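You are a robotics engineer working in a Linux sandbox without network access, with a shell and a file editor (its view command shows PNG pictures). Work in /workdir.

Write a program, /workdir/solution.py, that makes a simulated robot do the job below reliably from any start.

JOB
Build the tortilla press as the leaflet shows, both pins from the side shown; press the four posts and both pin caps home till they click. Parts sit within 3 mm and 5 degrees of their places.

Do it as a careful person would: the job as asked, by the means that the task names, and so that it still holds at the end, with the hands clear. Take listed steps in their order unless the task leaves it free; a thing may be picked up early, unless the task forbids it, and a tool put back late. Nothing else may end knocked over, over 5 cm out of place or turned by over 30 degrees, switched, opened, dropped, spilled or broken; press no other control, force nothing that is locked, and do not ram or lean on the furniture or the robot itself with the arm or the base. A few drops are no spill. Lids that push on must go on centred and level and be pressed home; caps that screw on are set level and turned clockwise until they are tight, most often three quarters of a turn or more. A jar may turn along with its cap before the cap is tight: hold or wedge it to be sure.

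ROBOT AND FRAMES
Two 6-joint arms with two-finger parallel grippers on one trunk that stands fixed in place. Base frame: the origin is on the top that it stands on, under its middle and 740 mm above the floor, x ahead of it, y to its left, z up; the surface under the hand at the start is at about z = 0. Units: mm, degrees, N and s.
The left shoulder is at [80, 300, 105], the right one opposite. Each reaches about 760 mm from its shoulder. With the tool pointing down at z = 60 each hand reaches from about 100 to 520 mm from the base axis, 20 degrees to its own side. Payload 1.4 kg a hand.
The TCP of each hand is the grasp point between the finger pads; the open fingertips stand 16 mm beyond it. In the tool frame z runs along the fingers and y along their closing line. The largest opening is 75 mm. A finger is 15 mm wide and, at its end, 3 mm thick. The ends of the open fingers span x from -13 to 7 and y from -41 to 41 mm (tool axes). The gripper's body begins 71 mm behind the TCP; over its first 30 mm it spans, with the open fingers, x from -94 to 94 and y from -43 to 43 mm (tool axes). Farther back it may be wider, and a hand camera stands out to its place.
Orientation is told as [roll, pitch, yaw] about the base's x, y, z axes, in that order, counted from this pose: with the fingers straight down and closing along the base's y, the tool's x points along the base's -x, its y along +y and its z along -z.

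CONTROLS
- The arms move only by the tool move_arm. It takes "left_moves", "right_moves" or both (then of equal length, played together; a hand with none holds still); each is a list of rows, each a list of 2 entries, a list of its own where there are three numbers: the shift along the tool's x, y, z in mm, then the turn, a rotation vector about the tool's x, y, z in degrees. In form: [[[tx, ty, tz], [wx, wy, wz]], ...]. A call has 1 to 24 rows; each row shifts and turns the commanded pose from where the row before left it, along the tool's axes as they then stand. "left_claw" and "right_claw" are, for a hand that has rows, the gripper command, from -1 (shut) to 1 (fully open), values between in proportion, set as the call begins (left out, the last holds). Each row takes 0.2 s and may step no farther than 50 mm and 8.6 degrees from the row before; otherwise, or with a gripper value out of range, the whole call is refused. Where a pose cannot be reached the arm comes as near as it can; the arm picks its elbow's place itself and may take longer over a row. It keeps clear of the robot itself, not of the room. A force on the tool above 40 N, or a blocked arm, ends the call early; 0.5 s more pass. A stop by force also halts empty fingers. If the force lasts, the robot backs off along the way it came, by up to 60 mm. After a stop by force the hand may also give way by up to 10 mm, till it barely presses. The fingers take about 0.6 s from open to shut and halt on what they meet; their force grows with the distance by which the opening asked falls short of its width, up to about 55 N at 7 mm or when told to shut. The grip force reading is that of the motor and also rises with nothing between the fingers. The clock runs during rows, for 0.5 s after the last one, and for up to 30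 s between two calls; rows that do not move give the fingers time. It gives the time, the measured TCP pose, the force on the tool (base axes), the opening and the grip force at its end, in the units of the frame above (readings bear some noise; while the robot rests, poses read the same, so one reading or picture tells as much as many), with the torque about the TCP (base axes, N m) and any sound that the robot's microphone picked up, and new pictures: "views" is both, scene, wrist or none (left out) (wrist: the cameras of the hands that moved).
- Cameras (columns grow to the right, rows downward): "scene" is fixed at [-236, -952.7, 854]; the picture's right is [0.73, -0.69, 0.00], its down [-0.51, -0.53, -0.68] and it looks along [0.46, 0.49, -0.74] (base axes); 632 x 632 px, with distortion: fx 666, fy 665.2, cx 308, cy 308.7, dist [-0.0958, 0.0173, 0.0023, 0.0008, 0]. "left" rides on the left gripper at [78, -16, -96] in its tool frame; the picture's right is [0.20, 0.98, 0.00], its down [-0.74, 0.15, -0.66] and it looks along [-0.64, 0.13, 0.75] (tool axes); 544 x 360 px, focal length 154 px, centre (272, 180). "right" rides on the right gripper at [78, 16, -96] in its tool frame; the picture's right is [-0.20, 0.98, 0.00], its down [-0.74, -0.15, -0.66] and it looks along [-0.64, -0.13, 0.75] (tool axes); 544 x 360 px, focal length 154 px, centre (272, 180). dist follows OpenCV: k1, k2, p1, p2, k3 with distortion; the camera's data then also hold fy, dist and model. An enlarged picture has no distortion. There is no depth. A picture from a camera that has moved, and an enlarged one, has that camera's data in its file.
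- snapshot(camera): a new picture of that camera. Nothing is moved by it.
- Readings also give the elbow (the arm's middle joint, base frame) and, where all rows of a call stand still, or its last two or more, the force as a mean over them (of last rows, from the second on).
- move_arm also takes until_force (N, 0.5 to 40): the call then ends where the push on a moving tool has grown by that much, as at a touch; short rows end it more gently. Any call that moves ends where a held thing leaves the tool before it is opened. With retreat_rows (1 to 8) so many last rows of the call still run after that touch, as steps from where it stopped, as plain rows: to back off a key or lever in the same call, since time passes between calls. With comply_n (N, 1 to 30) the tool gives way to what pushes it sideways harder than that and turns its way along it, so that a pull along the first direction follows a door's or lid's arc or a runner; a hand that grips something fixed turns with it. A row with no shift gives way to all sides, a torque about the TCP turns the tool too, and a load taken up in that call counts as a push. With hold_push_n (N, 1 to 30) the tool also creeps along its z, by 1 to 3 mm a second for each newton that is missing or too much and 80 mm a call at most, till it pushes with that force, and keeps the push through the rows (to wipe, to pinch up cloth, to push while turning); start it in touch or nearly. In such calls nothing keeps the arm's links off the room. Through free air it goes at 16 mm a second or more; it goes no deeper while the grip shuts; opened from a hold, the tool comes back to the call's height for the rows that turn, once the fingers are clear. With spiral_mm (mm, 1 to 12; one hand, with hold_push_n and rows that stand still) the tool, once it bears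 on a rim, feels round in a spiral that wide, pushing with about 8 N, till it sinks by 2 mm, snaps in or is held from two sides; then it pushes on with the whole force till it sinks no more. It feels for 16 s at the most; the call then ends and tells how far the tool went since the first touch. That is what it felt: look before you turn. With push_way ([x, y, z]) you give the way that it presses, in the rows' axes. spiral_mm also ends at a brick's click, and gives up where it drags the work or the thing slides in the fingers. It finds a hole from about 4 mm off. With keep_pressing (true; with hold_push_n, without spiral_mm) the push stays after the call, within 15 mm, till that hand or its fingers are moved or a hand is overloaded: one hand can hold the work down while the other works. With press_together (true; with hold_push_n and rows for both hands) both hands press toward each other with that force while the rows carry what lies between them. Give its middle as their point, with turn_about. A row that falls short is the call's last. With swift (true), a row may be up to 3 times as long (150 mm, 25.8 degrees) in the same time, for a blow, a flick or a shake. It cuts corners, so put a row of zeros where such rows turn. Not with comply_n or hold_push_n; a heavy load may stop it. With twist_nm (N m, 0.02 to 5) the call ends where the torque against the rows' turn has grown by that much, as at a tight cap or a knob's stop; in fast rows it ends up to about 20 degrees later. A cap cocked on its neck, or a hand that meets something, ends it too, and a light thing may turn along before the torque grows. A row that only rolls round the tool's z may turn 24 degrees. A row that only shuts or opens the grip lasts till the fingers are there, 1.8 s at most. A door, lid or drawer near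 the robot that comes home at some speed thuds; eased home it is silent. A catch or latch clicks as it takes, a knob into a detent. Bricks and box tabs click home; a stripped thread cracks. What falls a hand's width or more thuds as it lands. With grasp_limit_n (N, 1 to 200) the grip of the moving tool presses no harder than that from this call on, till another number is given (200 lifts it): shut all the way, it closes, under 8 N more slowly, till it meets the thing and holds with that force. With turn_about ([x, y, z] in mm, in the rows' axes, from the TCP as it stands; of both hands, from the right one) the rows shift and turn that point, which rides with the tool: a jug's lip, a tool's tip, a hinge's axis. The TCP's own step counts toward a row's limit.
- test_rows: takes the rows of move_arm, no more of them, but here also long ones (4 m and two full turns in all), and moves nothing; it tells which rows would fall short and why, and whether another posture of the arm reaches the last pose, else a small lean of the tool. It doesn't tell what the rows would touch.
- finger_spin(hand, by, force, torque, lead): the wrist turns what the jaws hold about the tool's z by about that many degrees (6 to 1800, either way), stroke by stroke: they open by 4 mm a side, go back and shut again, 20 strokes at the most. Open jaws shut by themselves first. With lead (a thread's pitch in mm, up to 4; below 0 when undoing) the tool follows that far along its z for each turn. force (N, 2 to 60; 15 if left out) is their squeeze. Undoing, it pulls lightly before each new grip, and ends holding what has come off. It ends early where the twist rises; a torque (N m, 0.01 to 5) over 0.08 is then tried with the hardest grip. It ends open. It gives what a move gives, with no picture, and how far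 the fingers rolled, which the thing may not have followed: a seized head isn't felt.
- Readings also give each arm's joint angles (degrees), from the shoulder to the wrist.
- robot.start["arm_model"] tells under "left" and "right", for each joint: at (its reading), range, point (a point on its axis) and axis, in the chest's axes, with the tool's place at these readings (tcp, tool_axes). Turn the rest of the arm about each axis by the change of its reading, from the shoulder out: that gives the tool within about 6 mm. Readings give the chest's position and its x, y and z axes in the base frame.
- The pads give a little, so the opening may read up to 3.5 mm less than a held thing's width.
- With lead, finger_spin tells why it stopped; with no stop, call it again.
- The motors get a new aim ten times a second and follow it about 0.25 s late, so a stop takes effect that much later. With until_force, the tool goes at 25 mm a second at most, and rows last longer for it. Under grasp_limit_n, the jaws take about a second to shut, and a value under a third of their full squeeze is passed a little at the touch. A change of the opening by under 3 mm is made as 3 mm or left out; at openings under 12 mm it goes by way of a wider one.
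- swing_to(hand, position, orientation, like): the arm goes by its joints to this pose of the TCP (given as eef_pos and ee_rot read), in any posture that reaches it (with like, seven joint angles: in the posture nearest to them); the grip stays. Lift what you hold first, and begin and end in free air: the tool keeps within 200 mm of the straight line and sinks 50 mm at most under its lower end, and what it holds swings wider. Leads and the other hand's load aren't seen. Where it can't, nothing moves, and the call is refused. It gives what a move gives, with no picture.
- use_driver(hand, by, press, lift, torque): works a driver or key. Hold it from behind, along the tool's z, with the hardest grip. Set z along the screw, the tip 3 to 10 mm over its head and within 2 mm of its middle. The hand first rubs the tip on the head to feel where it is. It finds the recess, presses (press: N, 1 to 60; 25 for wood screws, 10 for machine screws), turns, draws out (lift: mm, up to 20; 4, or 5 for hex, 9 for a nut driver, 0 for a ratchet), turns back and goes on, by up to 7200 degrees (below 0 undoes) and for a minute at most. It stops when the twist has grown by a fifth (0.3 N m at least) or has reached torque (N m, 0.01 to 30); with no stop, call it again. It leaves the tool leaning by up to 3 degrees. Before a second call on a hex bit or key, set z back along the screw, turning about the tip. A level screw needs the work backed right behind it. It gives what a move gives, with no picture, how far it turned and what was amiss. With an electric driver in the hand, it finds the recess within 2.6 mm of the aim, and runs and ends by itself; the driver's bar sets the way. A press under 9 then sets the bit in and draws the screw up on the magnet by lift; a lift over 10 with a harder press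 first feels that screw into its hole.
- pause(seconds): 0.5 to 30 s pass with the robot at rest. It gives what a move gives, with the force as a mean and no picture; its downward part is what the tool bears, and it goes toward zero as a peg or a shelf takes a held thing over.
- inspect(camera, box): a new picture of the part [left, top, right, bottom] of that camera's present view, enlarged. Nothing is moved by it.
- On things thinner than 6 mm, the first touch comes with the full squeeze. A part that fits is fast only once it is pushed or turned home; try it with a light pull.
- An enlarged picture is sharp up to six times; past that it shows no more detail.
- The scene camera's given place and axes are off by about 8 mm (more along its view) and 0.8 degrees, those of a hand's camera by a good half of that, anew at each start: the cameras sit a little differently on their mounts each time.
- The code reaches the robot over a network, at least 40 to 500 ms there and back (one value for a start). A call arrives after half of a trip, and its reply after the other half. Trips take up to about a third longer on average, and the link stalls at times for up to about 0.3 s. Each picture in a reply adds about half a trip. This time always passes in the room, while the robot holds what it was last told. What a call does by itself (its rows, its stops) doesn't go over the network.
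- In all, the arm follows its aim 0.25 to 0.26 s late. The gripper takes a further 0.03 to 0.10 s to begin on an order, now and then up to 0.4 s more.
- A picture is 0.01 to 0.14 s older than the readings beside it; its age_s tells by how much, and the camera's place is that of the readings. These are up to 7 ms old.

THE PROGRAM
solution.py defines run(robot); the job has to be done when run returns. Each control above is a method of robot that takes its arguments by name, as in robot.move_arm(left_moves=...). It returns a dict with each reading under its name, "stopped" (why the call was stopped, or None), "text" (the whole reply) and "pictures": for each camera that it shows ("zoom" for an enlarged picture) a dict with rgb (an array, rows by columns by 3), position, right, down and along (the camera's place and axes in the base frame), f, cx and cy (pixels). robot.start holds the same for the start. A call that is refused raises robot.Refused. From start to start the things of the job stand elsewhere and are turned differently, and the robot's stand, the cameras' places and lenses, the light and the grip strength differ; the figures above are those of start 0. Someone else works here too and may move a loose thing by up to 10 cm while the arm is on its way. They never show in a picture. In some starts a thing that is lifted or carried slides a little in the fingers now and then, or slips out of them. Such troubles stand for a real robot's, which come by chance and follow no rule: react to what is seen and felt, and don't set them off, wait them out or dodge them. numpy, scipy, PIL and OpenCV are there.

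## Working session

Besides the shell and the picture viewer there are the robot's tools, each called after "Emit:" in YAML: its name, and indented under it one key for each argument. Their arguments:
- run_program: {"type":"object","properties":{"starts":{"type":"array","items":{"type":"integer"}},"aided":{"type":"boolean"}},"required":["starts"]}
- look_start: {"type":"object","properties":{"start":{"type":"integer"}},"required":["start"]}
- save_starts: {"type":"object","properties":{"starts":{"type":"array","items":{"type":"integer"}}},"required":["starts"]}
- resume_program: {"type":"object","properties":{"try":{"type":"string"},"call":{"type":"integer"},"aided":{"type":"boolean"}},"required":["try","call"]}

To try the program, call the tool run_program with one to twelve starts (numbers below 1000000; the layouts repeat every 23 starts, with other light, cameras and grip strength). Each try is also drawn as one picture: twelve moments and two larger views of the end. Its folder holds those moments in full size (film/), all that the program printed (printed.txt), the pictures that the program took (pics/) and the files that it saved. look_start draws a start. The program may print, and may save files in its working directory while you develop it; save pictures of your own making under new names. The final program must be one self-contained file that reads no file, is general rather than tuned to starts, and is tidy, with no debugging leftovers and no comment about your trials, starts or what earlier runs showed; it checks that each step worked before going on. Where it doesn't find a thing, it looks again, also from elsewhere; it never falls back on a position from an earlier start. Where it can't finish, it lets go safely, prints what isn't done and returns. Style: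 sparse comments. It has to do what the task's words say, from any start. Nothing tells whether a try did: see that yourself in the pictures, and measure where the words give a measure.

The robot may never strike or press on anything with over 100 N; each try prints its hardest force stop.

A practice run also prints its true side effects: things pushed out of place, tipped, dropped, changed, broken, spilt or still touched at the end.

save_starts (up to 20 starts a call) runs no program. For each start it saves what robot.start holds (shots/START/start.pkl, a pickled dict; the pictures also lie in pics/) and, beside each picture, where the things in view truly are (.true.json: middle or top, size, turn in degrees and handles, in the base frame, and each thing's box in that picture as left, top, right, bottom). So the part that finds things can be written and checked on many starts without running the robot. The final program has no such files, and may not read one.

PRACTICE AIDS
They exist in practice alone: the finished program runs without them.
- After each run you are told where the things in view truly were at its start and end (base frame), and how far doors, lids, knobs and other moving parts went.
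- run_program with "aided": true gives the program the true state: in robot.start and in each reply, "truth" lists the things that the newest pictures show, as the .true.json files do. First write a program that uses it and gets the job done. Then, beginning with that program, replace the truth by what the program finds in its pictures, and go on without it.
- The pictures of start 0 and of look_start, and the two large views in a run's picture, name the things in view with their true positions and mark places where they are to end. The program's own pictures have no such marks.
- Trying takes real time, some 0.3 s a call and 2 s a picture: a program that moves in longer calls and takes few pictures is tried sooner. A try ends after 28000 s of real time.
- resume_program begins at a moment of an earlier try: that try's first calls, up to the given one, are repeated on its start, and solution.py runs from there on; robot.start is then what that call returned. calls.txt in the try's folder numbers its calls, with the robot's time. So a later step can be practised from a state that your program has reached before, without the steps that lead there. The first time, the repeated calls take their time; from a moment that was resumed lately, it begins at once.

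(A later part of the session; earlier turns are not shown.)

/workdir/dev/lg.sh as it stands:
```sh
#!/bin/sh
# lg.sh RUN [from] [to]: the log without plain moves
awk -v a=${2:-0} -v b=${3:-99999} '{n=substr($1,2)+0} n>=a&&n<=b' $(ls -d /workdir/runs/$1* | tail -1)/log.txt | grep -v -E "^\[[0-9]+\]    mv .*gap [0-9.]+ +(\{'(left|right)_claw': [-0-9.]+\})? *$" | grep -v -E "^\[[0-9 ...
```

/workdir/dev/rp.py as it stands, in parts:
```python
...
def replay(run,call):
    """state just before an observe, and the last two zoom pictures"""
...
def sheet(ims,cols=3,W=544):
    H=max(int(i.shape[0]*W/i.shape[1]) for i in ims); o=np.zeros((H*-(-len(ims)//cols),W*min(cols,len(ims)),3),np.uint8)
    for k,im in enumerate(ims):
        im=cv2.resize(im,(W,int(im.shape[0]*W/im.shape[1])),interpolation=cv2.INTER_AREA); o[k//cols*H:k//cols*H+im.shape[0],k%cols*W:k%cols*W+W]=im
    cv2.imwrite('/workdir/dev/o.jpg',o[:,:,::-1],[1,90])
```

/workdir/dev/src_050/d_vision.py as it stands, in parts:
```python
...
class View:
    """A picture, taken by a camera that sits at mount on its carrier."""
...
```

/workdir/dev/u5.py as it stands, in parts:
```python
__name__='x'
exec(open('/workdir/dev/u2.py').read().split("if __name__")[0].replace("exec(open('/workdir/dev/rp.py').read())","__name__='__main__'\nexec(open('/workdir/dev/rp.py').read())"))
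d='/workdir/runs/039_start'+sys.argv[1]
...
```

```bash
cd /workdir; cat dev/u21_t.py; cat dev/b.sh; cat dev/ov.py; ls runs/053_start180 runs/053_start180/obs | head -60; cat dev/hooks.py 2>/dev/null | head -120; ls dev
```

```text
def run(robot):
    _wrap()
    b, name = restore(robot, '@CP@')
    base, pin, x = b.base, b.find("pin"), BARS[name].x
    seat = shift(x, -POST_Y - 15.6, BARS[name].z)
    goal = b.axle_station(shift(0, -16) @ seat, -1, 70, alone=True)
    step = b.fetch(pin, pin_grasps(), b.round_stations, goal, 38)
    arm, plain = step.arm, b.spin_of(step, seat)
    eye = b.aim_pin(arm, tip_up(plain, LEAD))
    play = Cell.IN_HAND * (1, 1, 1, 1, 0.45, 1)
    for bias, up, side in ((1.6, 0, 0), (-1.5, 0, 0), (1.6, -2, 0), (1.6, 2, 0), (1.6, 0, 2), (-1.5, 2, 0), (1.6, 0, -2), (-1.5, 0, 0), (1.6, 0, 0), (-3, 0, 0), (1.6, 1.5, 1.5), (1.6, 0, 0)):
        seat = shift(side, 0, up) @ tip_up(plain, np.degrees(bias / 84))
        for tries in range(10):
            arm.arrive(base.T @ shift(0, -81) @ seat @ inv(arm.grip), -12 * base.T[:3, 1], -3 * base.T[:3, 0])
            b.look_at_pin(arm, seat, eye, play)
            if all(np.hypot(*b.miss(pin, seat, y * Y)[::2]) < most + 0.15 * tries for y, most in ((84, 1.2), (0, 1.8))): break
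        print('aims', tries + 1, end=' ')
        tip, was, n = b.miss(pin, plain, 84 * Y), base.T, STATE['obs']
        pin.T = base.T @ tip_up(plain, LEAD) @ inv(seat) @ inv(base.T) @ pin.T
        arm.grip = inv(arm.hand.T) @ pin.T
        ok = b.slide_pin(arm, plain, eye, 16)
        print(f'bias {bias} {up} {side} tip {tip[0]:.1f} {tip[2]:.1f} ok {ok} strokes {STATE["obs"] - n} drag {apart(was @ plain, base.T @ plain)[0]:.1f}', end=' '); log('CYCLE', bias, up, side)
        was, n = base.T, STATE['obs']
        ok = b.slide_pin(arm, plain, eye, 92)
        print('| back', ok, STATE["obs"] - n, f'{apart(was @ plain, base.T @ plain)[0]:.1f}'); log('BACK')
        if not ok: break
#!/bin/sh
cd /workdir; cat src/*.py dev/hooks.py dev/$1.py > solution.py; python3 -m py_compile solution.py; rm -rf __pycache__
import sys,glob,cv2,numpy as np
d=sorted(glob.glob('/workdir/runs/'+sys.argv[1]+'*'))[-1]
lo,hi=(int(sys.argv[2]),int(sys.argv[3])) if len(sys.argv)>3 else (0,9999)
cols=int(sys.argv[4]) if len(sys.argv)>4 else 3
F=[f for f in sorted(glob.glob(d+'/obs/o[0-9]*.jpg')) if lo<=int(f[-10:-6])<=hi]
W=min(544,1632//cols); H=W*360//544
o=np.zeros((H*-(-len(F)//cols),W*min(cols,len(F)),3),np.uint8)
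for k,f in enumerate(F):
    im=cv2.imread(f); s=min(W/im.shape[1],H/im.shape[0]); im=cv2.resize(im,None,fx=s,fy=s,interpolation=cv2.INTER_AREA)[:H,:W]
    cv2.putText(im,f[-10:-4],(3,14),0,.5,(0,255,255),1)
    o[k//cols*H:k//cols*H+im.shape[0],k%cols*W:k%cols*W+im.shape[1]]=im
cv2.imwrite('/workdir/dev/o.jpg',o,[1,90]); print(d,len(F))
runs/053_start180:
calls.txt
film
film.png
log.txt
obs
pics
printed.txt
solution.py

runs/053_start180/obs:
0315.pics
0315.pkl
0321.pics
0321.pkl
0328.pics
0328.pkl
0332.pics
0332.pkl
0335.pics
0335.pkl
0338.pics
0338.pkl
0341.pics
0341.pkl
0344.pics
0344.pkl
0347.pics
0347.pkl
0350.pics
0350.pkl
0353.pics
0353.pkl
0356.pics
0356.pkl
0359.pics
0359.pkl
0362.pics
0362.pkl
0365.pics
0365.pkl
0368.pics
0368.pkl
0371.pics
0371.pkl
0374.pics
0374.pkl
0377.pics
0377.pkl
0380.pics
0380.pkl
0384.pics
0384.pkl
0388.pics
0388.pkl
0392.pics
0392.pkl
0396.pics
0396.pkl
0399.pics


import pickle, time, os, traceback, sys
np.set_printoptions(precision=2, suppress=True, linewidth=200)
LOG = open('log.txt', 'w')
STATE = dict(calls=0, obs=0, t0=time.time(), pics=[])
DUMP = True
cv2.setNumThreads(1)


def log(*a):
    print(f"[{STATE['calls']}]", *a, file=LOG, flush=True)


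def _draw(view, things):
    im = np.ascontiguousarray(view.rgb).copy()
    for t in things:
        s = view.samples(t, 5)
        if len(s[0]) < 1: continue
        tr = edge_rows(view, t, s, 0.8)[2]
        for u, w in zip(view.project(apply(t.T, s[0])), tr):
            cv2.circle(im, tuple(int(v) for v in u * 16), 14, (0, 255, 0) if w > .5 else (255, 0, 255), -1, cv2.LINE_AA, 4)
    return im


class Spy:
    def __init__(s, robot):
        s._r = robot; s.start = robot.start; s.Refused = robot.Refused

    def __getattr__(s, n):
        if n.startswith('_'): raise AttributeError(n)
        f = getattr(s._r, n)

        def g(**k):
            STATE['calls'] += 1
            r = f(**k)
            if n == 'move_arm':
                extra = [l for l in r['text'].split('\n') if not l.startswith(('left_', 'right_', 'chest', 't:', 'left joints', 'right joints'))]
                for h in ('left', 'right'):
                    if h + '_moves' in k:
                        log('   mv', h[0], len(k[h + '_moves']), 't', r['t'], r[h + '_eef_pos'], 'F', r[h + '_force'], 'gap', r[h + '_finger_gap'],
                            {a: np.round(b, 2).tolist() for a, b in k.items() if 'moves' not in a} or '', r['stopped'] or '', extra or '')
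            if n == 'test_rows' and ('meet' in r['text'] or 'no clear' in r['text'] or len(k) > 1): log('   test', *[(a[0], len(b)) for a, b in k.items()], r['text'][-150:])
            if n == 'inspect': STATE['pics'] = STATE['pics'][-3:] + [{a: b for a, b in r['pictures']['zoom'].items() if a != 'rgb'}]
            if r.get('truth'): STATE['truth'] = r['truth']
            return r
        return g

    def __getstate__(s): return {}


def _wrap():
    observe, match, zoom, solve, fingers = Cell.observe, Cell.match, Cell.zoom, Planner.solve, Cell.find_fingers
    os.makedirs('obs', exist_ok=True)
    seen = []

    def zoom2(self, *a, **k):
        v = zoom(self, *a, **k); seen.append(v); return v

    def match2(self, *a, **k):
        r = match(self, *a, **k); STATE['m'].append(f'{r.merit:.2f} {r.agreed:.2f} {r.seen:.2f} {r.worst.name}'); return r

    def observe2(self, arm, resting, focus, margin=10, witness=None, play=Cell.IN_HAND):
        seen.clear(); STATE['m'] = []; STATE['obs'] += 1
        things = resting + [arm.held] * bool(arm.held)
        was = [inv(arm.hand.T) @ t.T for t in things]
        if DUMP:
            with open(f"obs/{STATE['calls'] + 1:04d}.pkl", 'wb') as f: _P(f).dump((self, arm, resting, focus, margin, witness and witness.carrier))
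        try:
            return observe(self, arm, resting, focus, margin, witness, play)
        finally:
            log('obs', arm.side[0] + 'w' * bool(witness), STATE['m'], *[f"{t.name}: {twist(inv(w) @ inv(arm.hand.T) @ t.T).round(1)}" for t, w in zip(things, was)])
            for i, v in enumerate(seen + [witness] * bool(witness)):
                cv2.imwrite(f"obs/o{STATE['calls']:04d}_{i}.jpg", _draw(v, things)[:, :, ::-1], [1, 88])
            if DUMP:
                with open(f"obs/{STATE['calls']:04d}.pics", 'wb') as f: pickle.dump(STATE['pics'][-2:], f)

    def solve2(self):
        t = time.time(); steps = solve(self)
        log('plan', self.part.name, f'{self.total:.1f} {time.time() - t:.1f}s', *[describe(s) for s in steps])
        return steps

    def fingers2(self, arm):
        m = arm.mount; r = fingers(self, arm); log('fingers', arm.side, r, twist(inv(m) @ arm.mount)); return r

    examine, recover = Survey.examine, Builder.recover

    def examine2(self, view, *a, **k):
        t = time.time(); before = list(self.cell.things)
        with open(f"obs/v{STATE['calls']:04d}.pkl", 'wb') as f: _P(f).dump((self, view.carrier, view.mount, dict(f=view.f, cx=view.centre[0] + .5, cy=view.centre[1] + .5)))
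        cv2.imwrite(f"obs/v{STATE['calls']:04d}.png", view.rgb[:, :, ::-1])
        import fcntl
        with open('/tmp/off_lock%d' % (os.getpid() % 2 if view.size[0] > 1000 else os.getpid()), 'w') as lock:
            fcntl.flock(lock, fcntl.LOCK_EX); examine(self, view, *a, **k); view.distances = None
        log('examined', view.rgb.shape[:2], f'{time.time() - t:.0f}s', [(t.name, *t.middle().round()[:2].astype(int).tolist()) for t in self.cell.things if t not in before])
        cv2.imwrite(f"obs/o{STATE['calls']:04d}_s.jpg", _draw(view, self.cell.things)[:, :, ::-1], [1, 88])

    def recover2(self, trouble):
        log('TROUBLE', trouble, [f'{fr.name}:{fr.lineno}' for fr in traceback.extract_tb(trouble.__traceback__)])
        recover(self, trouble)

    Survey.examine, Builder.recover = examine2, recover2
    Cell.observe, Cell.match, Cell.zoom, Planner.solve, Cell.find_fingers = observe2, match2, zoom2, solve2, fingers2


def describe(s):
    a, b = s.source[1] @ s.grasp.T, s.target[1] @ s.grasp.T
    return f"| {s.arm.side[0]} w{s.grasp.width}/{s.grasp.opening} tilt {tilt_of(a) * np.sign(a[2, 0] + 1e-6):.0f}>{tilt_of(b) * np.sign(b[2, 0] + 1e-6):.0f} to {b[:3, 3].round()}"


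NAMES = {'press base': 'base', 'press lid': 'lid', 'press lever': 'lever', 'hinge pin': 'pin', 'pin cap': 'cap', 'pin board': 'board', 'post rack': 'rack', 'gift crate': 'crate', 'cactus jelly jar': 'jar', 'tortilla press leaflet': 'leaflet'}


def true_parts(truth):
    out = []
    for t in truth:
        n, (x, y, z), yaw = NAMES.get(t['name'], t['name']), t['centre'], t['yaw']
        if n not in KINDS: continue
        if n in POSTS:
            w, h, _ = POSTS[n]
all0.jpg
all1.jpg
b.sh
c.py
cal1.py
cal2.py
cal3.py
cal_-10.pkl
col.py
data.py
dims.py
f1.py
f2.py
f3.py
f4.py
f4.sh
f5.py
f6.py
f7.py
f8.py
f9.py
fake.py
final_048.py
fk.sh
full.py
hooks.py
lay2.py
leaf.jpg
lf.py
lg.sh
m1.py
m2.py
m3.py
m4.py
m5.py
m6.py
m7.py
mk.py
o.jpg
o2.jpg
off.py
ov.py
p1.py
p2.py
p3.py
p4.py
p5.py
p6.py
pk.py
pl.py
probe_base.py
ps.py
pv.py
q1.py
q2.py
q3.py
q4.py
q5.py
q6.py
q7.py
q8.py
q9.py
r101.py
r127.py
r24.py
r24b.py
r45.py
r45b.py
rp.py
rs.py
rs.sh
rs_t.py
rv.py
s1.py
s2.py
sm.py
src_029
src_030
src_039
src_047
src_050
st.py
sub.py
t1.pkl
t1.py
t2.py
t3.py
t4.py
t5.pkl
t5.py
t6.py
t7.py
tm.py
u1.py
u10.py
u11.py
u12.py
u13.py
u2.py
u20.py
u21.py
u21_t.py
u3.py
u4.py
u5.py
u6.py
u7.py
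u8.py
u9.py
wrap.py
z11.jpg
z20.jpg
```

```bash
cd /workdir; cat src/e_arm.py
```

```text
class Trouble(Exception):
    """A step went wrong and may be tried again."""


class Arm:
    """Moves a hand in true poses; a filter learns from the pictures how these differ from the readings."""
    LASTING = [1.5, 1.5, 1.5, 2.5, 2.5, 2.5, 10, 10, 3, 0.25, 0.3, 0.7, 0.8]
    PASSING = np.array([0.3, 0.25, 0.3, 0.4, 0.4, 0.4])
    PLAY = np.array([0.12, 0.03, 0.04, 0.1, 0.1, 0.1])
    STIFFNESS = np.array([6, 6, 6, 0.26, 0.24, 0.24])
    LIMB_BALLS = 15

    def __init__(self, cell, side):
        start = cell.robot.start
        self.cell, self.side, self.sign = cell, side, 1 if side == "left" else -1
        self.chain = Chain(start["arm_model"][side], np.array(start["chest position"]))
        self.errors = np.zeros(19)
        self.doubt = np.diag(np.concatenate([self.LASTING, self.PASSING]) ** 2)
        self.hand, self.limbs = Thing(side + " hand"), Thing(side + " arm", T=np.eye(4))
        self.held = self.grip = self.first_grip = self.width = self.q = self.gap = None
        self.take_readings(start)
        self.aim = self.read
        self.mount = inv(self.read) @ camera_pose(cell.picture(side))
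        self.camera_y = -16 * self.sign

    def take_readings(self, reply):
        R = Rotation.from_euler("xyz", reply[self.side + "_ee_rot"], degrees=True).as_matrix() @ DOWN
        self.read = pose(R, reply[self.side + "_eef_pos"])
        self.force = np.array(reply[self.side + "_force"])
        q, gap = self.chain.joints(self.read), reply[self.side + "_finger_gap"]
        travel = 0 if self.q is None else np.linalg.norm(q - self.q)
        if travel > 0.25:
            keep = np.concatenate([np.ones(13), np.exp(-travel / 120 - (self.PLAY / self.PASSING) ** 2 / 2)])
            self.errors *= keep
            self.doubt *= np.outer(keep, keep)
            self.doubt[13:, 13:] += np.diag((1 - keep[13:] ** 2) * self.PASSING ** 2)
        if self.gap is None or abs(gap - self.gap) > 0.15:
            self.gap, self.hand.shape = gap, gripper_shape(max(gap, 0))
        self.q = q
        self.set_hand(self.true_pose(q, self.errors))

    def set_hand(self, T):
        self.hand.T = T
        if self.held:
            self.held.T = T @ self.grip

    def joint_errors(self, q, errors):
        """Fixed offsets, passing ones, and the sag under the arm's weight."""
        moments = np.sin(np.radians(np.cumsum(q[1:4]) - [0, self.chain.bend, 0])) * [2.6, 2.5, 1.3]
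        lever = np.cumsum(moments[::-1])[::-1]
        sideways = np.sin(np.radians(q[4])) * np.cos(np.radians(q[1:4].sum()))
        sag = errors[9:13] * [lever[0] - 3, lever[1] - 2, lever[2], sideways]
        return errors[:6] + errors[13:] + np.concatenate([[0], sag, [0]])

    def true_pose(self, q, errors):
        return shift(*errors[6:9]) @ self.chain.tool(q + self.joint_errors(q, errors))

    def joints_for(self, T):
        true = self.chain.joints(shift(*-self.errors[6:9]) @ T)
        return true - self.joint_errors(true - self.errors[:6], self.errors)

    def rough_joints(self, T):
        return self.chain.joints(shift(*-self.errors[6:9]) @ T) - self.errors[:6]

    def sensitivity(self):
        back = inv(self.true_pose(self.q, self.errors))
        return np.column_stack([10 * twist(back @ self.true_pose(self.q, self.errors + 0.1 * d)) for d in np.eye(19)])

    def spread(self):
        J = self.sensitivity()
        return np.linalg.cholesky(J @ self.doubt @ J.T + 1e-4 * np.eye(6))

    def loosen(self, times):
        self.doubt[13:, 13:] += np.diag((times * self.PASSING) ** 2)

    def learn(self):
        """Takes in the hand's pose as just fitted."""
        J, seen = self.sensitivity(), self.hand.T
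        if self.held:
            self.grip = inv(seen) @ self.held.T
            distance, angle = apart(inv(self.grip) @ Cell.PAD, inv(self.first_grip) @ Cell.PAD)
            if distance > 3.5 or angle > 4:
                self.first_grip = self.grip
        S = J @ self.doubt @ J.T + 1e-4 * np.eye(6)
        K = self.doubt @ J.T @ np.linalg.inv(S)
        for _ in range(2):
            self.errors = self.errors + K @ twist(inv(self.true_pose(self.q, self.errors)) @ seen)
        self.doubt = self.doubt - K @ (S - self.hand.covariance) @ K.T
        self.loosen(0.1)
        self.set_hand(self.true_pose(self.q, self.errors))

    def bones(self, q):
        """Shoulder, elbow, the knee of the forearm, wrist, and the wrist's last motor."""
        q = q + self.errors[:6]
        b, swing = self.chain.bones(q) + self.errors[6:9], rot(Z * q[0])
        fore, last = ((swing @ rot(Y * q[1:k].sum()))[:, 0] for k in (3, 4))
        return b[0], b[1], b[1] - 55 * fore, b[2], b[3] - 45 * last

    def balls(self, T, gap, q):
        """Gripper and limbs as balls in the room."""
        own, (shoulder, elbow, knee, wrist, motor) = gripper_balls(int(round(gap)), self.camera_y), self.bones(q)
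        limbs = np.linspace(shoulder, elbow, 8)[1:], np.linspace(knee, wrist, 7), motor
        centres = np.vstack([apply(T, own[:, :3]), *limbs])
        return centres, np.concatenate([own[:, 3], [42] * 6, [55, 52, 50], [45] * 5, [40]])

    def dress(self):
        shoulder, elbow, knee, wrist, motor = self.bones(self.q)
        s = self.limbs.shape = Shape().solid(beam(shoulder * (1, 1, 0), shoulder + 30 * Z, 54))
        for a, b, radius in ((shoulder, elbow, 46), (elbow, knee, 50), (knee, wrist, 46), (wrist, motor, 44)):
            s.solid(beam(a - 36 * unit(b - a), b + 36 * unit(b - a), radius))
        s.solid(apply(self.hand.T, beam((-20, 0, -108), (98, self.camera_y * 1.2, -96), 16)))

    def rows_to(self, aims):
        rows = []
        for T in aims:
            step = twist(inv(self.aim) @ T)
            rows.append([step[:3].tolist(), step[3:].tolist()])
            self.aim = T
        return rows

    def objection(self, path):
        """What the robot says to a way through these joint angles; nothing moves."""
        aim, rows = self.aim, self.rows_to([self.chain.tool(q) for q in path[::-1 - (len(path) - 1) // 24][::-1]])
        self.aim = aim
        return self.cell.robot.test_rows(**{self.side + "_moves": rows})["text"]

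    def can_hold(self, T):
        """The other arm counts only once it is parked."""
        text = self.objection([self.joints_for(T)])
        return "no clear posture" not in text or "other arm" in text and not self.cell.parked(self.cell.other(self))

    def send(self, aims, gap=None, touching=False, **options):
        """Runs through poses given as they are read."""
        if gap is not None:
            options[self.side + "_claw"] = float(np.clip(gap / 37.5 - 1, -1, 1))
        for i in range(0, len(aims), 24):
            reply = self.cell.move(**{self.side + "_moves": self.rows_to(aims[i:i + 24])}, **options)
            if reply["stopped"] or "out of reach" in reply["text"]:
                break
        self.keep_track(reply, touching)
        return reply

    def keep_track(self, reply, touching):
        """The commanded pose is not told; in free air the readings scatter about it."""
        distance, angle = apart(self.aim, self.read)
        if reply["stopped"] or "out of reach" in reply["text"] or not touching and (distance > 3.5 or angle > 1.5):
            self.aim = self.read
        elif not touching:
            self.aim = between(self.aim, self.read, 0.2)

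    def aim_for(self, T):
        q = self.joints_for(T)
        if self.chain.slack(q) < -3:
            raise Trouble(f"the {self.side} hand cannot reach its aim")
        return self.chain.tool(q)

    def loaded(self, T, point, force):
        """The angles to ask of the soft joints to hold a pose while a point of the hand pushes with a force."""
        q, point = self.joints_for(T), apply(inv(T), point)
        shifts = np.array([apply(self.chain.tool(q + d) - self.chain.tool(q - d), point) for d in np.eye(6)])
        return q + shifts / np.radians(2000) @ force / self.STIFFNESS

    def lines(self, poses, pace):
        return self.steps(map(self.aim_for, poses), pace)

    def steps(self, ends, pace):
        aims = [self.aim]
        for end in ends:
            start, (distance, angle) = aims[-1], apart(aims[-1], end)
            aims += [between(start, end, s) for s in eased(max(distance / pace, angle / 6))]
        return aims[1:]

    def glide(self, T, pace=16, **options):
        return self.send(self.lines([T], pace), **options)

    def lift(self, height):
        q = np.clip(self.joints_for(backed(self.hand.T, height)), *Chain.ENDS)
        self.send(self.steps([self.chain.tool(q)], 14))

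    def trace(self, poses, pace):
        return self.send(self.lines(poses, pace), touching=True)

    def arrive(self, T, back, turn=0 * Z):
        """Always comes in from the same side, so that the lag of the joints repeats and is made up for."""
        around = 4 * unit(np.cross(Z, T[:3, 3] - self.chain.foot))
        first = shift(*(back + around)) @ about(T[:3, 3], turn) @ T
        if self.send(self.lines([first, shift(*0.3 * back) @ T, T], 12))["stopped"]:
            raise Trouble(f"the {self.side} hand was stopped")
        self.aim = self.read

    def settle(self, T, pace=16, within=2.5):
        for _ in range(3):
            if self.glide(T, pace)["stopped"]:
                raise Trouble(f"the {self.side} hand was stopped")
            if apart(self.hand.T, T)[0] < within:
                return
        if apart(self.hand.T, T)[0] > 5:
            raise Trouble(f"the {self.side} hand does not get to its aim")

    def wiggle(self, end, sides, rows=18, period=6):
        """Goes to a pose given as it is read, circling by two sideways offsets that fade at the end."""
        k = np.arange(1, rows + 1)
        size, turn = np.minimum(1, np.minimum(k / 2, (rows - k) / 3)), 2 * np.pi * k / period
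        offsets = np.outer(size * np.sin(turn), sides[0]) + np.outer(size * np.cos(turn), sides[1])
        return self.send([shift(*d) @ between(self.aim, end, s) for d, s in zip(offsets, k / rows)], touching=True)

    def follow(self, path, gap=None):
        path = [self.chain.joints(self.aim), *path[1:]]
        dense = np.vstack([np.linspace(a, b, 2 + int(np.abs(b - a).max() / 2)) for a, b in zip(path, path[1:])])
        poses = [self.chain.tool(q) for q in dense]
        pace = 32 if self.held else 44
        effort = [max(*np.divide(apart(A, B), (pace, 7.8)), np.abs(b - a).max() / 12)
                  for A, B, a, b in zip(poses, poses[1:], dense, dense[1:])]
        length = np.concatenate([[0], np.cumsum(np.add(effort, 1e-6))])
        at = length[-1] * eased(length[-1])
        Q = np.column_stack([np.interp(at, length, j) for j in dense.T])
        return self.send([self.chain.tool(q) for q in Q], gap)

    def set_gap(self, gap):
        self.send([self.aim] * 2, gap, touching=True)


def backed(tool, height):
    """The tool's pose moved as straight up as it can be without its fingers closing in on what is between them."""
    return shift(*height * unit(Z - tool[:3, 1] * np.clip(tool[2, 1], -0.8, 0.8))) @ tool


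def eased(length):
    """Fractions of a way that is so many full steps long, starting and ending gently."""
    n = 1
    while True:
        k = np.arange(n)
        steps = np.minimum(1, np.minimum(0.5 * (k + 1), 0.3 * (n - k)))
        if steps.sum() >= length:
            return np.cumsum(steps) / steps.sum()
        n += 1
```

```bash
cd /workdir; python3 dev/ov.py 053_start180 332 350 4; sh dev/lg.sh 053_start180 325 385 200 | grep -v "mv " | head -60; sed -n 120,200p dev/hooks.py
```

```text
/workdir/runs/053_start180 14
[328] obs rw ['1.73 0.86 0.90 pin'] base: [ 0.1 1.8 0.2 0.3 -0.1 0.4] pin: [ 0.1 -0.8 0.5 -2. -0.1 0.1]
[328] pin [ -1.3 -94.8 34.8] [ -1. -94.8 31.5] [-3.5 -2. -0.8] [345.09 -22.36]
[332] obs rw ['1.79 0.90 0.93 base'] base: [-0.8 -0. 1.1 -0. -0. 0.1] pin: [ 0.1 1.1 -1.3 -1.4 -0. -0.4]
[332] pin [ 0.4 -81.7 -2.8] [ 1. -81.7 -5. ] [-2.9 -2.4 -0.9] [344.72 -22.36]
[335] obs rw ['1.71 0.83 0.83 pin'] base: [-0.1 -0.6 0.4 -0. 0. -0.1] pin: [ 0.1 0.9 -1.6 -1.1 -0. 0.2]
[335] pin [ 0.6 -79.3 -2.7] [ 0.5 -79.2 -4.4] [-1.7 -1.1 -1.3] [344.7 -22.52]
[338] obs rw ['1.73 0.83 0.87 pin'] base: [-0. 0.7 -0.4 0.1 0.1 -0.1] pin: [ 0.1 -1. 1.3 -0.7 -0. 0.1]
[338] pin [ 0. -81.8 3.5] [ 0.1 -81.8 2.1] [-3.1 -2.8 -1.4] [344.72 -22.23]
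[341] obs rw ['1.70 0.87 0.87 base'] base: [-1. -1.8 0.2 -0.2 0. 0.2] pin: [ 0.1 1.5 -1.5 -2.4 -0.1 -0.3]
[341] pin [ 1. -78.4 -2.8] [ 2.6 -78.4 -5.9] [-4.7 -3.2 -1.1] [344.16 -23.15]
[344] obs rw ['1.71 0.86 0.86 pin'] base: [ 0.8 0.5 0.3 -0. -0. -0.1] pin: [ 0.1 0.6 -0.5 -1.2 -0.1 -0.4]
[344] pin [ -0.7 -81.3 -1.6] [ -0.4 -81.3 -3.3] [-1.4 -0.6 -1.6] [344.65 -22.68]
[347] obs rw ['1.71 0.85 0.88 base'] base: [-0.2 0.8 -0.3 0.1 0.1 -0.3] pin: [-0. -1.4 1.2 -0.8 0. 0.1]
[347] pin [ 0.8 -83.3 2.2] [ 0.9 -83.3 0.8] [-2.5 -1.6 -1.9] [344.65 -22.2 ]
[350] obs rw ['1.68 0.83 0.87 pin'] base: [ 0.1 -0.1 0.2 -0.1 -0. 0.1] pin: [ 0.1 0.9 -0.9 -1.7 -0.1 -0.3]
[350] pin [ -0.5 -79.1 -1.7] [ 0.4 -79.1 -3.7] [-1.5 -1.3 -1.6] [344.72 -22.24]
[353] obs rw ['1.68 0.82 0.90 base'] base: [-1. 0.1 -0.6 0. 0.2 -0.1] pin: [-0.1 -1.4 1.2 0.7 0.1 -0.1]
[353] pin [ 1.6 -82.3 3. ] [ 1.1 -82.3 4. ] [-6.4 -2.6 -2.2] [344.38 -22.14]
[356] obs rw ['1.57 0.78 0.80 pin'] base: [ 0.6 -0.6 0.2 -0.1 -0.1 0.2] pin: [ 0.1 1.8 -1.8 -1.9 -0.1 -0.4]
[356] pin [ -0.5 -79. -1.5] [ 0.5 -79. -4.3] [-4.2 -2.4 -1.3] [344.75 -22.41]
[359] obs rw ['1.58 0.76 0.79 pin', '1.55 0.74 0.74 pin', '1.50 0.73 0.73 pin'] base: [ 0.1 0.6 0.2 0.1 -0. 0. ] pin: [ 0.2 0.2 -0.2 -1.4 -0.1 -0.2]
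[359] pin [ -0.9 -82.2 -1.8] [ -0.1 -82.2 -3.7] [-0.9 -1.2 -1.5] [344.78 -22.07]
[362] obs rw ['1.41 0.62 0.62 pin', '1.39 0.64 0.64 pin', '1.38 0.65 0.65 pin'] base: [-0.1 -0.3 0.2 -0.1 0.1 0.2] pin: [ 0.1 2.1 -2.5 -1.9 -0.2 -0.6]
[362] pin [ 0.2 -78.3 -2.2] [ 1.9 -78.3 -4.9] [-4. -1. -0.6] [344.97 -22.14]
[365] obs rw ['1.40 0.60 0.60 pin', '1.39 0.74 0.82 pin', '1.37 0.76 0.80 pin'] base: [-0.5 -0.2 0. -0. -0. -0. ] pin: [ 0.2 1.8 -1.7 -1.6 -0.2 -0.4]
[365] pin [ 0.5 -79.7 -2.4] [ 1.6 -79.7 -4.8] [ 2.8 0.2 -0.1] [344.71 -22.2 ]
[368] obs rw ['1.38 0.60 0.60 pin', '1.39 0.64 0.64 pin', '1.46 0.82 0.90 pin'] base: [-0. 1.4 -0.5 0.1 -0. -0.1] pin: [-0.9 -9.4 8.1 9.3 1.4 1.9]
[368] pin [ -1.6 -92. 8.2] [ -6.8 -93.4 21.3] [ 3. -0.1 -0.4] [344.65 -20.92]
[371] obs rw ['1.77 0.87 0.88 base'] base: [-0.1 -0. -0.4 -0. 0. -0. ] pin: [-0.1 0.2 -0.2 0. 0. -0.1]
[371] pin [ 0.4 -79.3 2.2] [ -0.1 -79.3 2.4] [-2.3 -0.9 0.7] [344.6 -20.94]
[374] obs rw ['1.74 0.87 0.88 base'] base: [ 0.3 -0.6 0. -0.1 -0.1 0.4] pin: [ 0.1 0.6 -0.8 -1.6 -0. -0.1]
[374] pin [ -1. -80.9 -1.8] [ 0.3 -80.9 -4. ] [-1.1 -0.5 -0.7] [344.8 -21.24]
[377] obs rw ['1.75 0.88 0.89 base'] base: [-0.1 -0.7 0.3 -0.1 0. -0.1] pin: [ 0.2 2. -1.8 -1.4 -0.1 -0.3]
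[377] pin [ 0.6 -78.3 -2.5] [ 1.5 -78.3 -4.3] [-4.3 -2.7 -1.4] [344.71 -21.51]
[380] obs rw ['0.87 0.87 0.87 base'] base: [-1.2 2.5 0.1 0.1 0. -0. ] pin: [-0. -0. 0. 0. 0. 0.]
[380] pin [ 0.7 -74. -1.1] [ 2.5 -74.1 -4.4] [-0.6 -4.8 0.7] [343.96 -19.32]
[384] obs rw ['0.84 0.84 0.84 base'] base: [-0.2 -0.1 -0. 0. -0. -0.1] pin: [ 0. -0. 0. 0. -0. -0.]
[384] pin [ -1.6 -73.7 0.1] [ -0.9 -73.7 -0.8] [-3.5 -5.7 -1. ] [343.82 -19.43]
            w, h, _ = POSTS[n]
            T = flat(x, y, yaw + 270, 8) @ pose(rot(X * 90)) @ shift(0, 0, -h / 2) if t['tilt'] > 45 else flat(x, y, yaw + 90, z - h / 2)
        else:
            T = {'pin': flat(x, y, yaw, z) @ shift(0, -38), 'cap': flat(x, y, yaw + 180, z)}.get(n, flat(x, y, yaw + 90) @ shift({'lid': -13, 'lever': -10.5}.get(n, 0)))
        out.append(Part(n, KINDS[n].shape, T))
        if n not in ROUND: out[-1].floor = 0
    return out


def from_truth(cell, truth):
    cell.things += true_parts(truth)
    if not cell.named('board'):
        p = cell.named('cap')[0]
        cell.things.append(Part('board', KINDS['board'].shape, p.T @ shift(*-np.array(CAP_PLACES[0])))); cell.things[-1].floor = 0
    for p in cell.named('pin') + cell.named('cap'): p.parent = cell.named('board')[0]




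class _P(pickle.Pickler):
    def persistent_id(s, o):
        if isinstance(o, type) and globals().get(o.__name__) is o and o.__module__ == __name__: return o.__name__
        if isinstance(o, Shape) and hasattr(o, 'key'): return o.key
        if isinstance(o, Shape) and any(o is k.shape for k in KINDS.values()): return ('_kind', ([n for n, k in KINDS.items() if k.shape is o][0],))
        if isinstance(o, np.ndarray) and o.ndim == 3 and o.dtype == np.uint8: return ('_blank', o.shape)
        if isinstance(o, Spy) or isinstance(o, View) or callable(o) and getattr(o, '__name__', '') in ('<lambda>', 'price'): return 'None'


class _U(pickle.Unpickler):
    def persistent_load(s, n): return globals().get(n) if isinstance(n, str) else globals()[n[0]](*n[1])


def _kind(n): return KINDS[n].shape


def _blank(*shape): return np.zeros(shape, np.uint8)


def _keyed(n, f):
    def g(*a):
        s = f(*a); s.key = (n, a); return s
    return g


for _n in [n for n in list(globals()) if n.endswith('_shape') and n != 'finger_shape']: globals()[_n] = _keyed(_n, globals()[_n])


def checkpoint(name, obj):
    log('checkpoint', name)
    with open(f'cp_{STATE["calls"]:04d}_{name}.pkl', 'wb') as f: _P(f).dump(obj)


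def restore(robot, path):
    import glob
    path = sorted(glob.glob('/workdir/runs/' + path))[-1]
    obj = _U(open(path, 'rb')).load()
    STATE['calls'] = int(os.path.basename(path)[3:7])
    obj[0].cell.robot = Spy(robot)
    for t in obj[0].cell.things: t.name = NAMES.get(t.name, t.name)
    return obj


def _points(*names):
    def wrapped(n, f):
        def g(self, *a):
            checkpoint(n, (self, *a))
            return f(self, *a)
        return g
    for n in names: setattr(Builder, n, wrapped(n, getattr(Builder, n)))


def dev_scene(cell, base):
    v = cell.zoom(None, base.corners(), 40)
    T = search([v], base, [(shift(*base.middle()), [15, 15, 8, .6, .6, 1.])], 3000)
    cell.scene.T = base.T @ inv(T) @ cell.scene.T
    log('scene', fit([(v, base)], [cell.scene], [Tie(None, cell.scene, shift(*base.middle()), [10, 10, 10, .8, .8, .8])]))
```

View /workdir/dev/o.jpg

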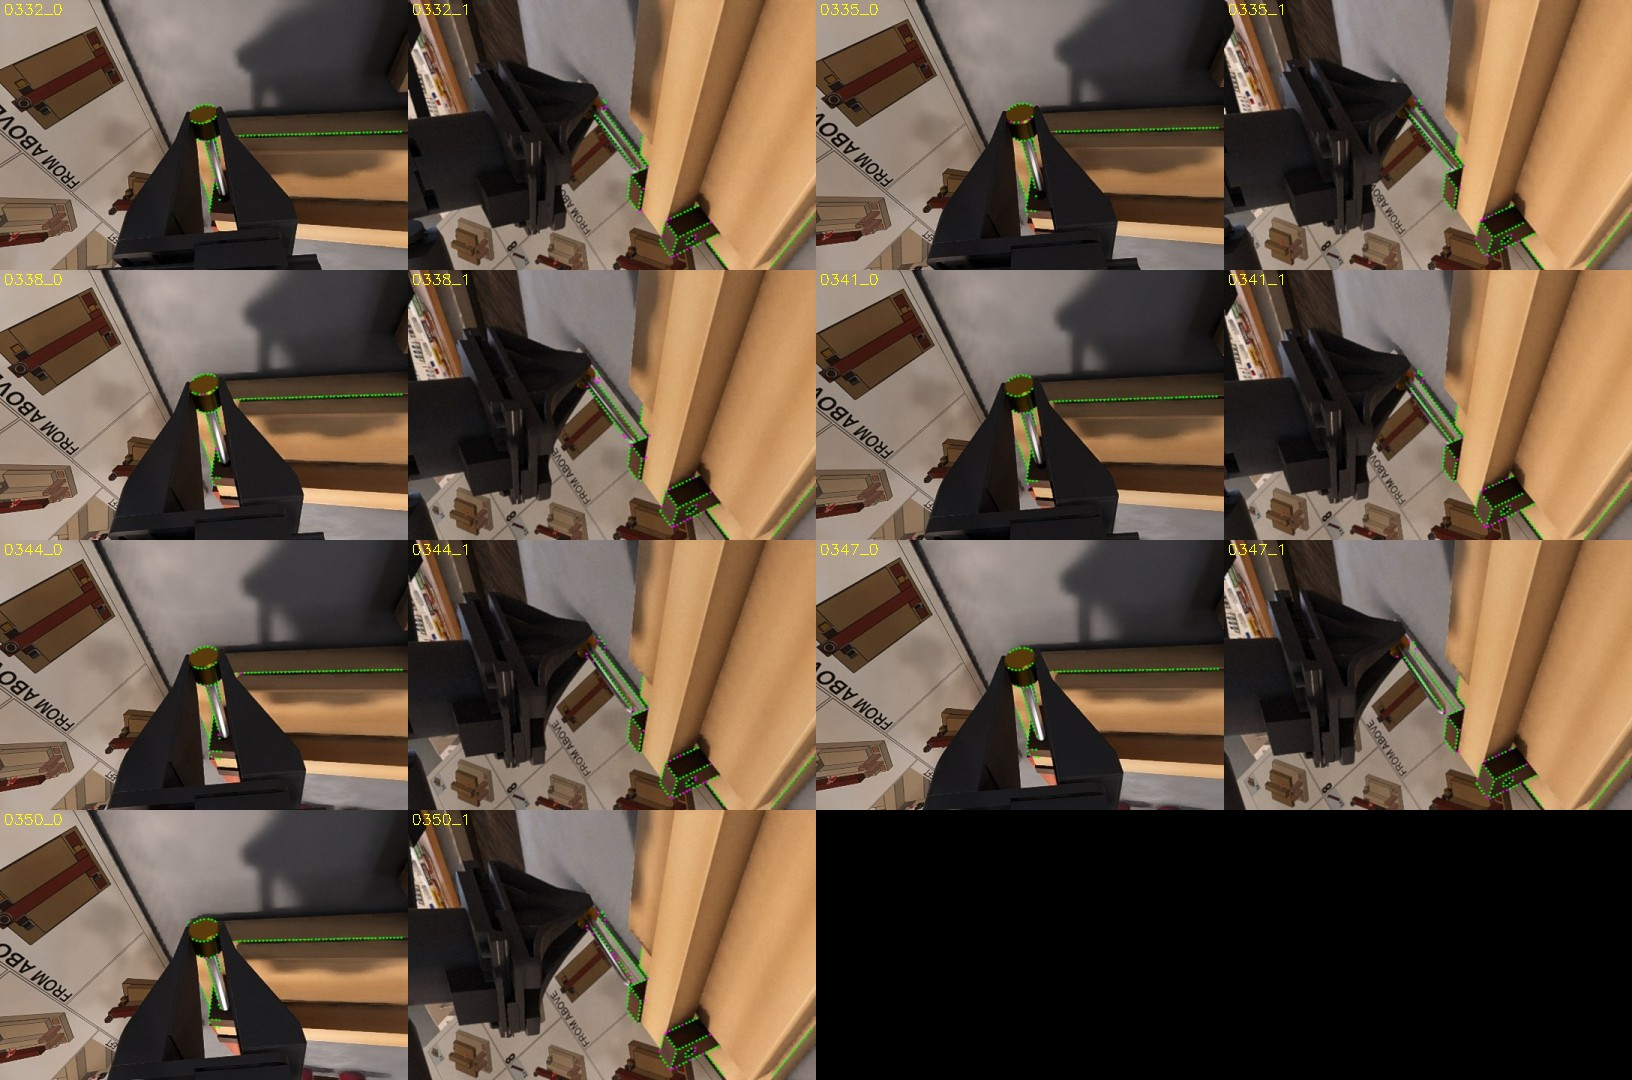

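```bash
cd /workdir; cat dev/off.py; echo ------; cat dev/rp.py; echo -----; cat dev/q9.py; ls runs/053_start180/pics | head -20; ls runs | tr '\n' ' '; df -h /workdir | tail -1
```

```text
import sys,glob,json,os
os.makedirs('/tmp/off',exist_ok=True); os.chdir('/tmp/off')
exec(compile(''.join(open(f).read() for f in sorted(glob.glob('/workdir/src/*.py')))+open('/workdir/dev/hooks.py').read(),'all','exec'))
class R: start={}; Refused=Exception
------
exec(open('/workdir/dev/off.py').read())
def replay(run,call):
    """state just before an observe, and the last two zoom pictures"""
    d=sorted(glob.glob('/workdir/runs/'+run+'*'))[-1]
    state=_U(open(f'{d}/obs/{call:04d}.pkl','rb')).load(); metas=pickle.load(open(f'{d}/obs/{call:04d}.pics','rb'))
    J=[(f,json.load(open(f))) for f in glob.glob(d+'/pics/*_zoom.json')]; out=[]
    for m in metas:
        c=[f for f,j in J if np.allclose([j['f'],j['cx'],j['cy'],*j['position'],j['age_s']],[m['f'],m['cx'],m['cy'],*m['position'],m['age_s']],atol=1e-3)]
        out.append(dict(m,rgb=cv2.imread(c[0][:-4]+'png')[:,:,::-1].copy()))
    return state,out
def sheet(ims,cols=3,W=544):
    H=max(int(i.shape[0]*W/i.shape[1]) for i in ims); o=np.zeros((H*-(-len(ims)//cols),W*min(cols,len(ims)),3),np.uint8)
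    for k,im in enumerate(ims):
        im=cv2.resize(im,(W,int(im.shape[0]*W/im.shape[1])),interpolation=cv2.INTER_AREA); o[k//cols*H:k//cols*H+im.shape[0],k%cols*W:k%cols*W+W]=im
    cv2.imwrite('/workdir/dev/o.jpg',o[:,:,::-1],[1,90])
-----
import re,glob,numpy as np
np.set_printoptions(precision=1,suppress=True,linewidth=200)
rows=[]
for f in sorted(glob.glob('runs/0[2-9]*_start*/log.txt')):
    if int(f[5:8])<29: continue
    L=[]
    for l in open(f):
        if re.match(r'\[\d+\]   pin ',l):
            v=[float(x) for x in re.findall(r'-?\d+\.?\d*(?:e-?\d+)?',l)]
            if len(v)>=12: L.append(v[:12])
    L=np.array(L)
    for i in range(1,len(L)-1):
        if L[i,3]>25:  # start of an attempt
            pass
    starts=[i for i in range(len(L)) if L[i,3]>25]+[len(L)]
    for a,b in zip(starts,starts[1:]):
        S=L[a+1:b]
        if len(S)<2: continue
        k=next((i for i in range(1,len(S)) if S[i,2]>-77.5 or np.hypot(*(S[i,10:12]-S[i-1,10:12]))>2),None)
        if k is None: continue
        prog=S[k,2]-S[k-1,2]
        rows.append([k,S[k-1,1],S[k-1,3],S[k-1,4],S[k-1,6],S[k,1],S[k,3],S[k,4],S[k,6],prog,len(S)-k,S[:,2].max(),np.hypot(*(S[-1,10:12]-S[0,10:12]))])
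R=np.array(rows); print(len(R))
bad=R[:,9]<13
print('cols: aims hx hz tx tz | hx hz tx tz prog strokes deepest drag')
print('good mean',R[~bad].mean(0)); print('good sd  ',R[~bad].std(0)); print('bad',bad.sum()); print(R[bad])
print('late trouble'); print(R[~bad&(R[:,10]>6)])
350_zoom.json
350_zoom.png
355_zoom.json
355_zoom.png
361_zoom.json
361_zoom.png
368_zoom.json
368_zoom.png
369_zoom.json
369_zoom.png
372_zoom.json
372_zoom.png
373_zoom.json
373_zoom.png
375_zoom.json
375_zoom.png
376_zoom.json
376_zoom.png
378_zoom.json
378_zoom.png
002_start1 004_start11 005_start11 005_start20 006_start22 007_start13 008_start14 008_start21 009_start13 010_start13 011_start13 012_start13 013_start13 014_start13 014_start9 015_start13 016_start13 017_start13 018_start13 019_start13 020_start13 021_start13 022_start28 022_start35 023_start36 024_start37 024_start38 024_start39 025_start48 025_start49 025_start59 025_start61 026_start23 026_start24 026_start29 026_start44 026_start45 027_start46 027_start47 027_start52 027_start55 027_start58 027_start60 027_start67 027_start68 028_start67 029_start60 029_start67 029_start71 029_start72 029_start73 029_start74 029_start76 029_start77 029_start79 029_start80 029_start82 029_start84 030_start101 030_start104 030_start108 030_start109 030_start110 030_start111 030_start112 030_start113 030_start114 030_start92 030_start93 030_start98 031_start101 032_start101 033_start101 034_start101 035_start101 036_start101 037_start101 038_start101 039_start115 039_start116 039_start118 039_start120 039_start121 039_start124 039_start127 039_start129 039_start130 039_start132 039_start136 039_start137 040_start127 041_start127 042_start138 042_start139 042_start140 042_start141 042_start144 042_start147 042_start152 042_start159 043_start152 044_start139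 045_start160 045_start161 045_start162 045_start163 045_start164 045_start165 045_start166 045_start167 045_start168 045_start169 045_start170 045_start171 046_start170 047_start170 048_start172 048_start173 048_start174 048_start175 048_start176 048_start177 049_start172 049_start176 050_start178 050_start179 050_start180 050_start181 050_start182 050_start183 050_start184 050_start185 050_start186 050_start187 050_start188 050_start189 051_start180 052_start180 053_start180 /dev/vda        252G   17G   65G  20% /
```

```bash
cd /workdir; cat > dev/w1.py <<'EOF'
exec(open('/workdir/dev/rp.py').read())
import copy
def without(self, backdrop):
    scale = self.f / backdrop.f
    warp = np.column_stack([scale * np.eye(2), self.centre - scale * backdrop.centre])
    old = View(dict(rgb=cv2.warpAffine(backdrop.rgb, warp, self.rgb.shape[1::-1], None, cv2.INTER_CUBIC, cv2.BORDER_REPLICATE), f=1, cx=0, cy=0), None, None)
    now, was = (np.dstack([g / v.light for g in v.slopes]) for v in (self, old))
    keep = np.minimum(cv2.blur(((now - was) ** 2).sum(2), (3, 3)) / (cv2.blur((now ** 2).sum(2), (3, 3)) + 1e-9), 1)
    out = copy.copy(self); out.slopes = [g * keep[..., None] for g in self.slopes]; out.distances = None
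    return out, old
V=[]
for c in (328,332,338,347):
    st,p=replay('053_start180',c); print([ (x['f'],x['cx'],x['cy'],x['position']) for x in p])
    V.append(View(p[0],None,None))
ims=[]
def mag(v): 
    m=np.hypot(*[np.linalg.norm(g/v.light@View.TONES,axis=2) for g in v.slopes]); return np.repeat(np.uint8(np.clip(m*2500,0,255))[...,None],3,2)
for v in V[1:]:
    o,old=without(v,V[0]); ims+=[v.rgb,mag(v),mag(o)]
ims+=[old.rgb]
sheet(ims)
EOF
python3 dev/w1.py
```

```text
[(496.6, 318.6, 456.4, array([212.8, 102.7, 189.7])), (280.2, 272.0, 180.0, array([ 406.6, -249.9,  191.3]))]
[(496.6, 289.7, 459.6, array([212.7, 102.7, 189.6])), (287.8, 272.0, 182.8, array([ 408. , -241.5,  153. ]))]
[(501.1, 289.8, 460.5, array([212.6, 102.8, 189.6])), (303.4, 273.0, 184.9, array([ 406.7, -246.1,  155.1]))]
[(503.3, 289.9, 463.4, array([212.6, 102.7, 189.5])), (314.2, 273.0, 191.2, array([ 408.3, -256.1,  147.6]))]
```

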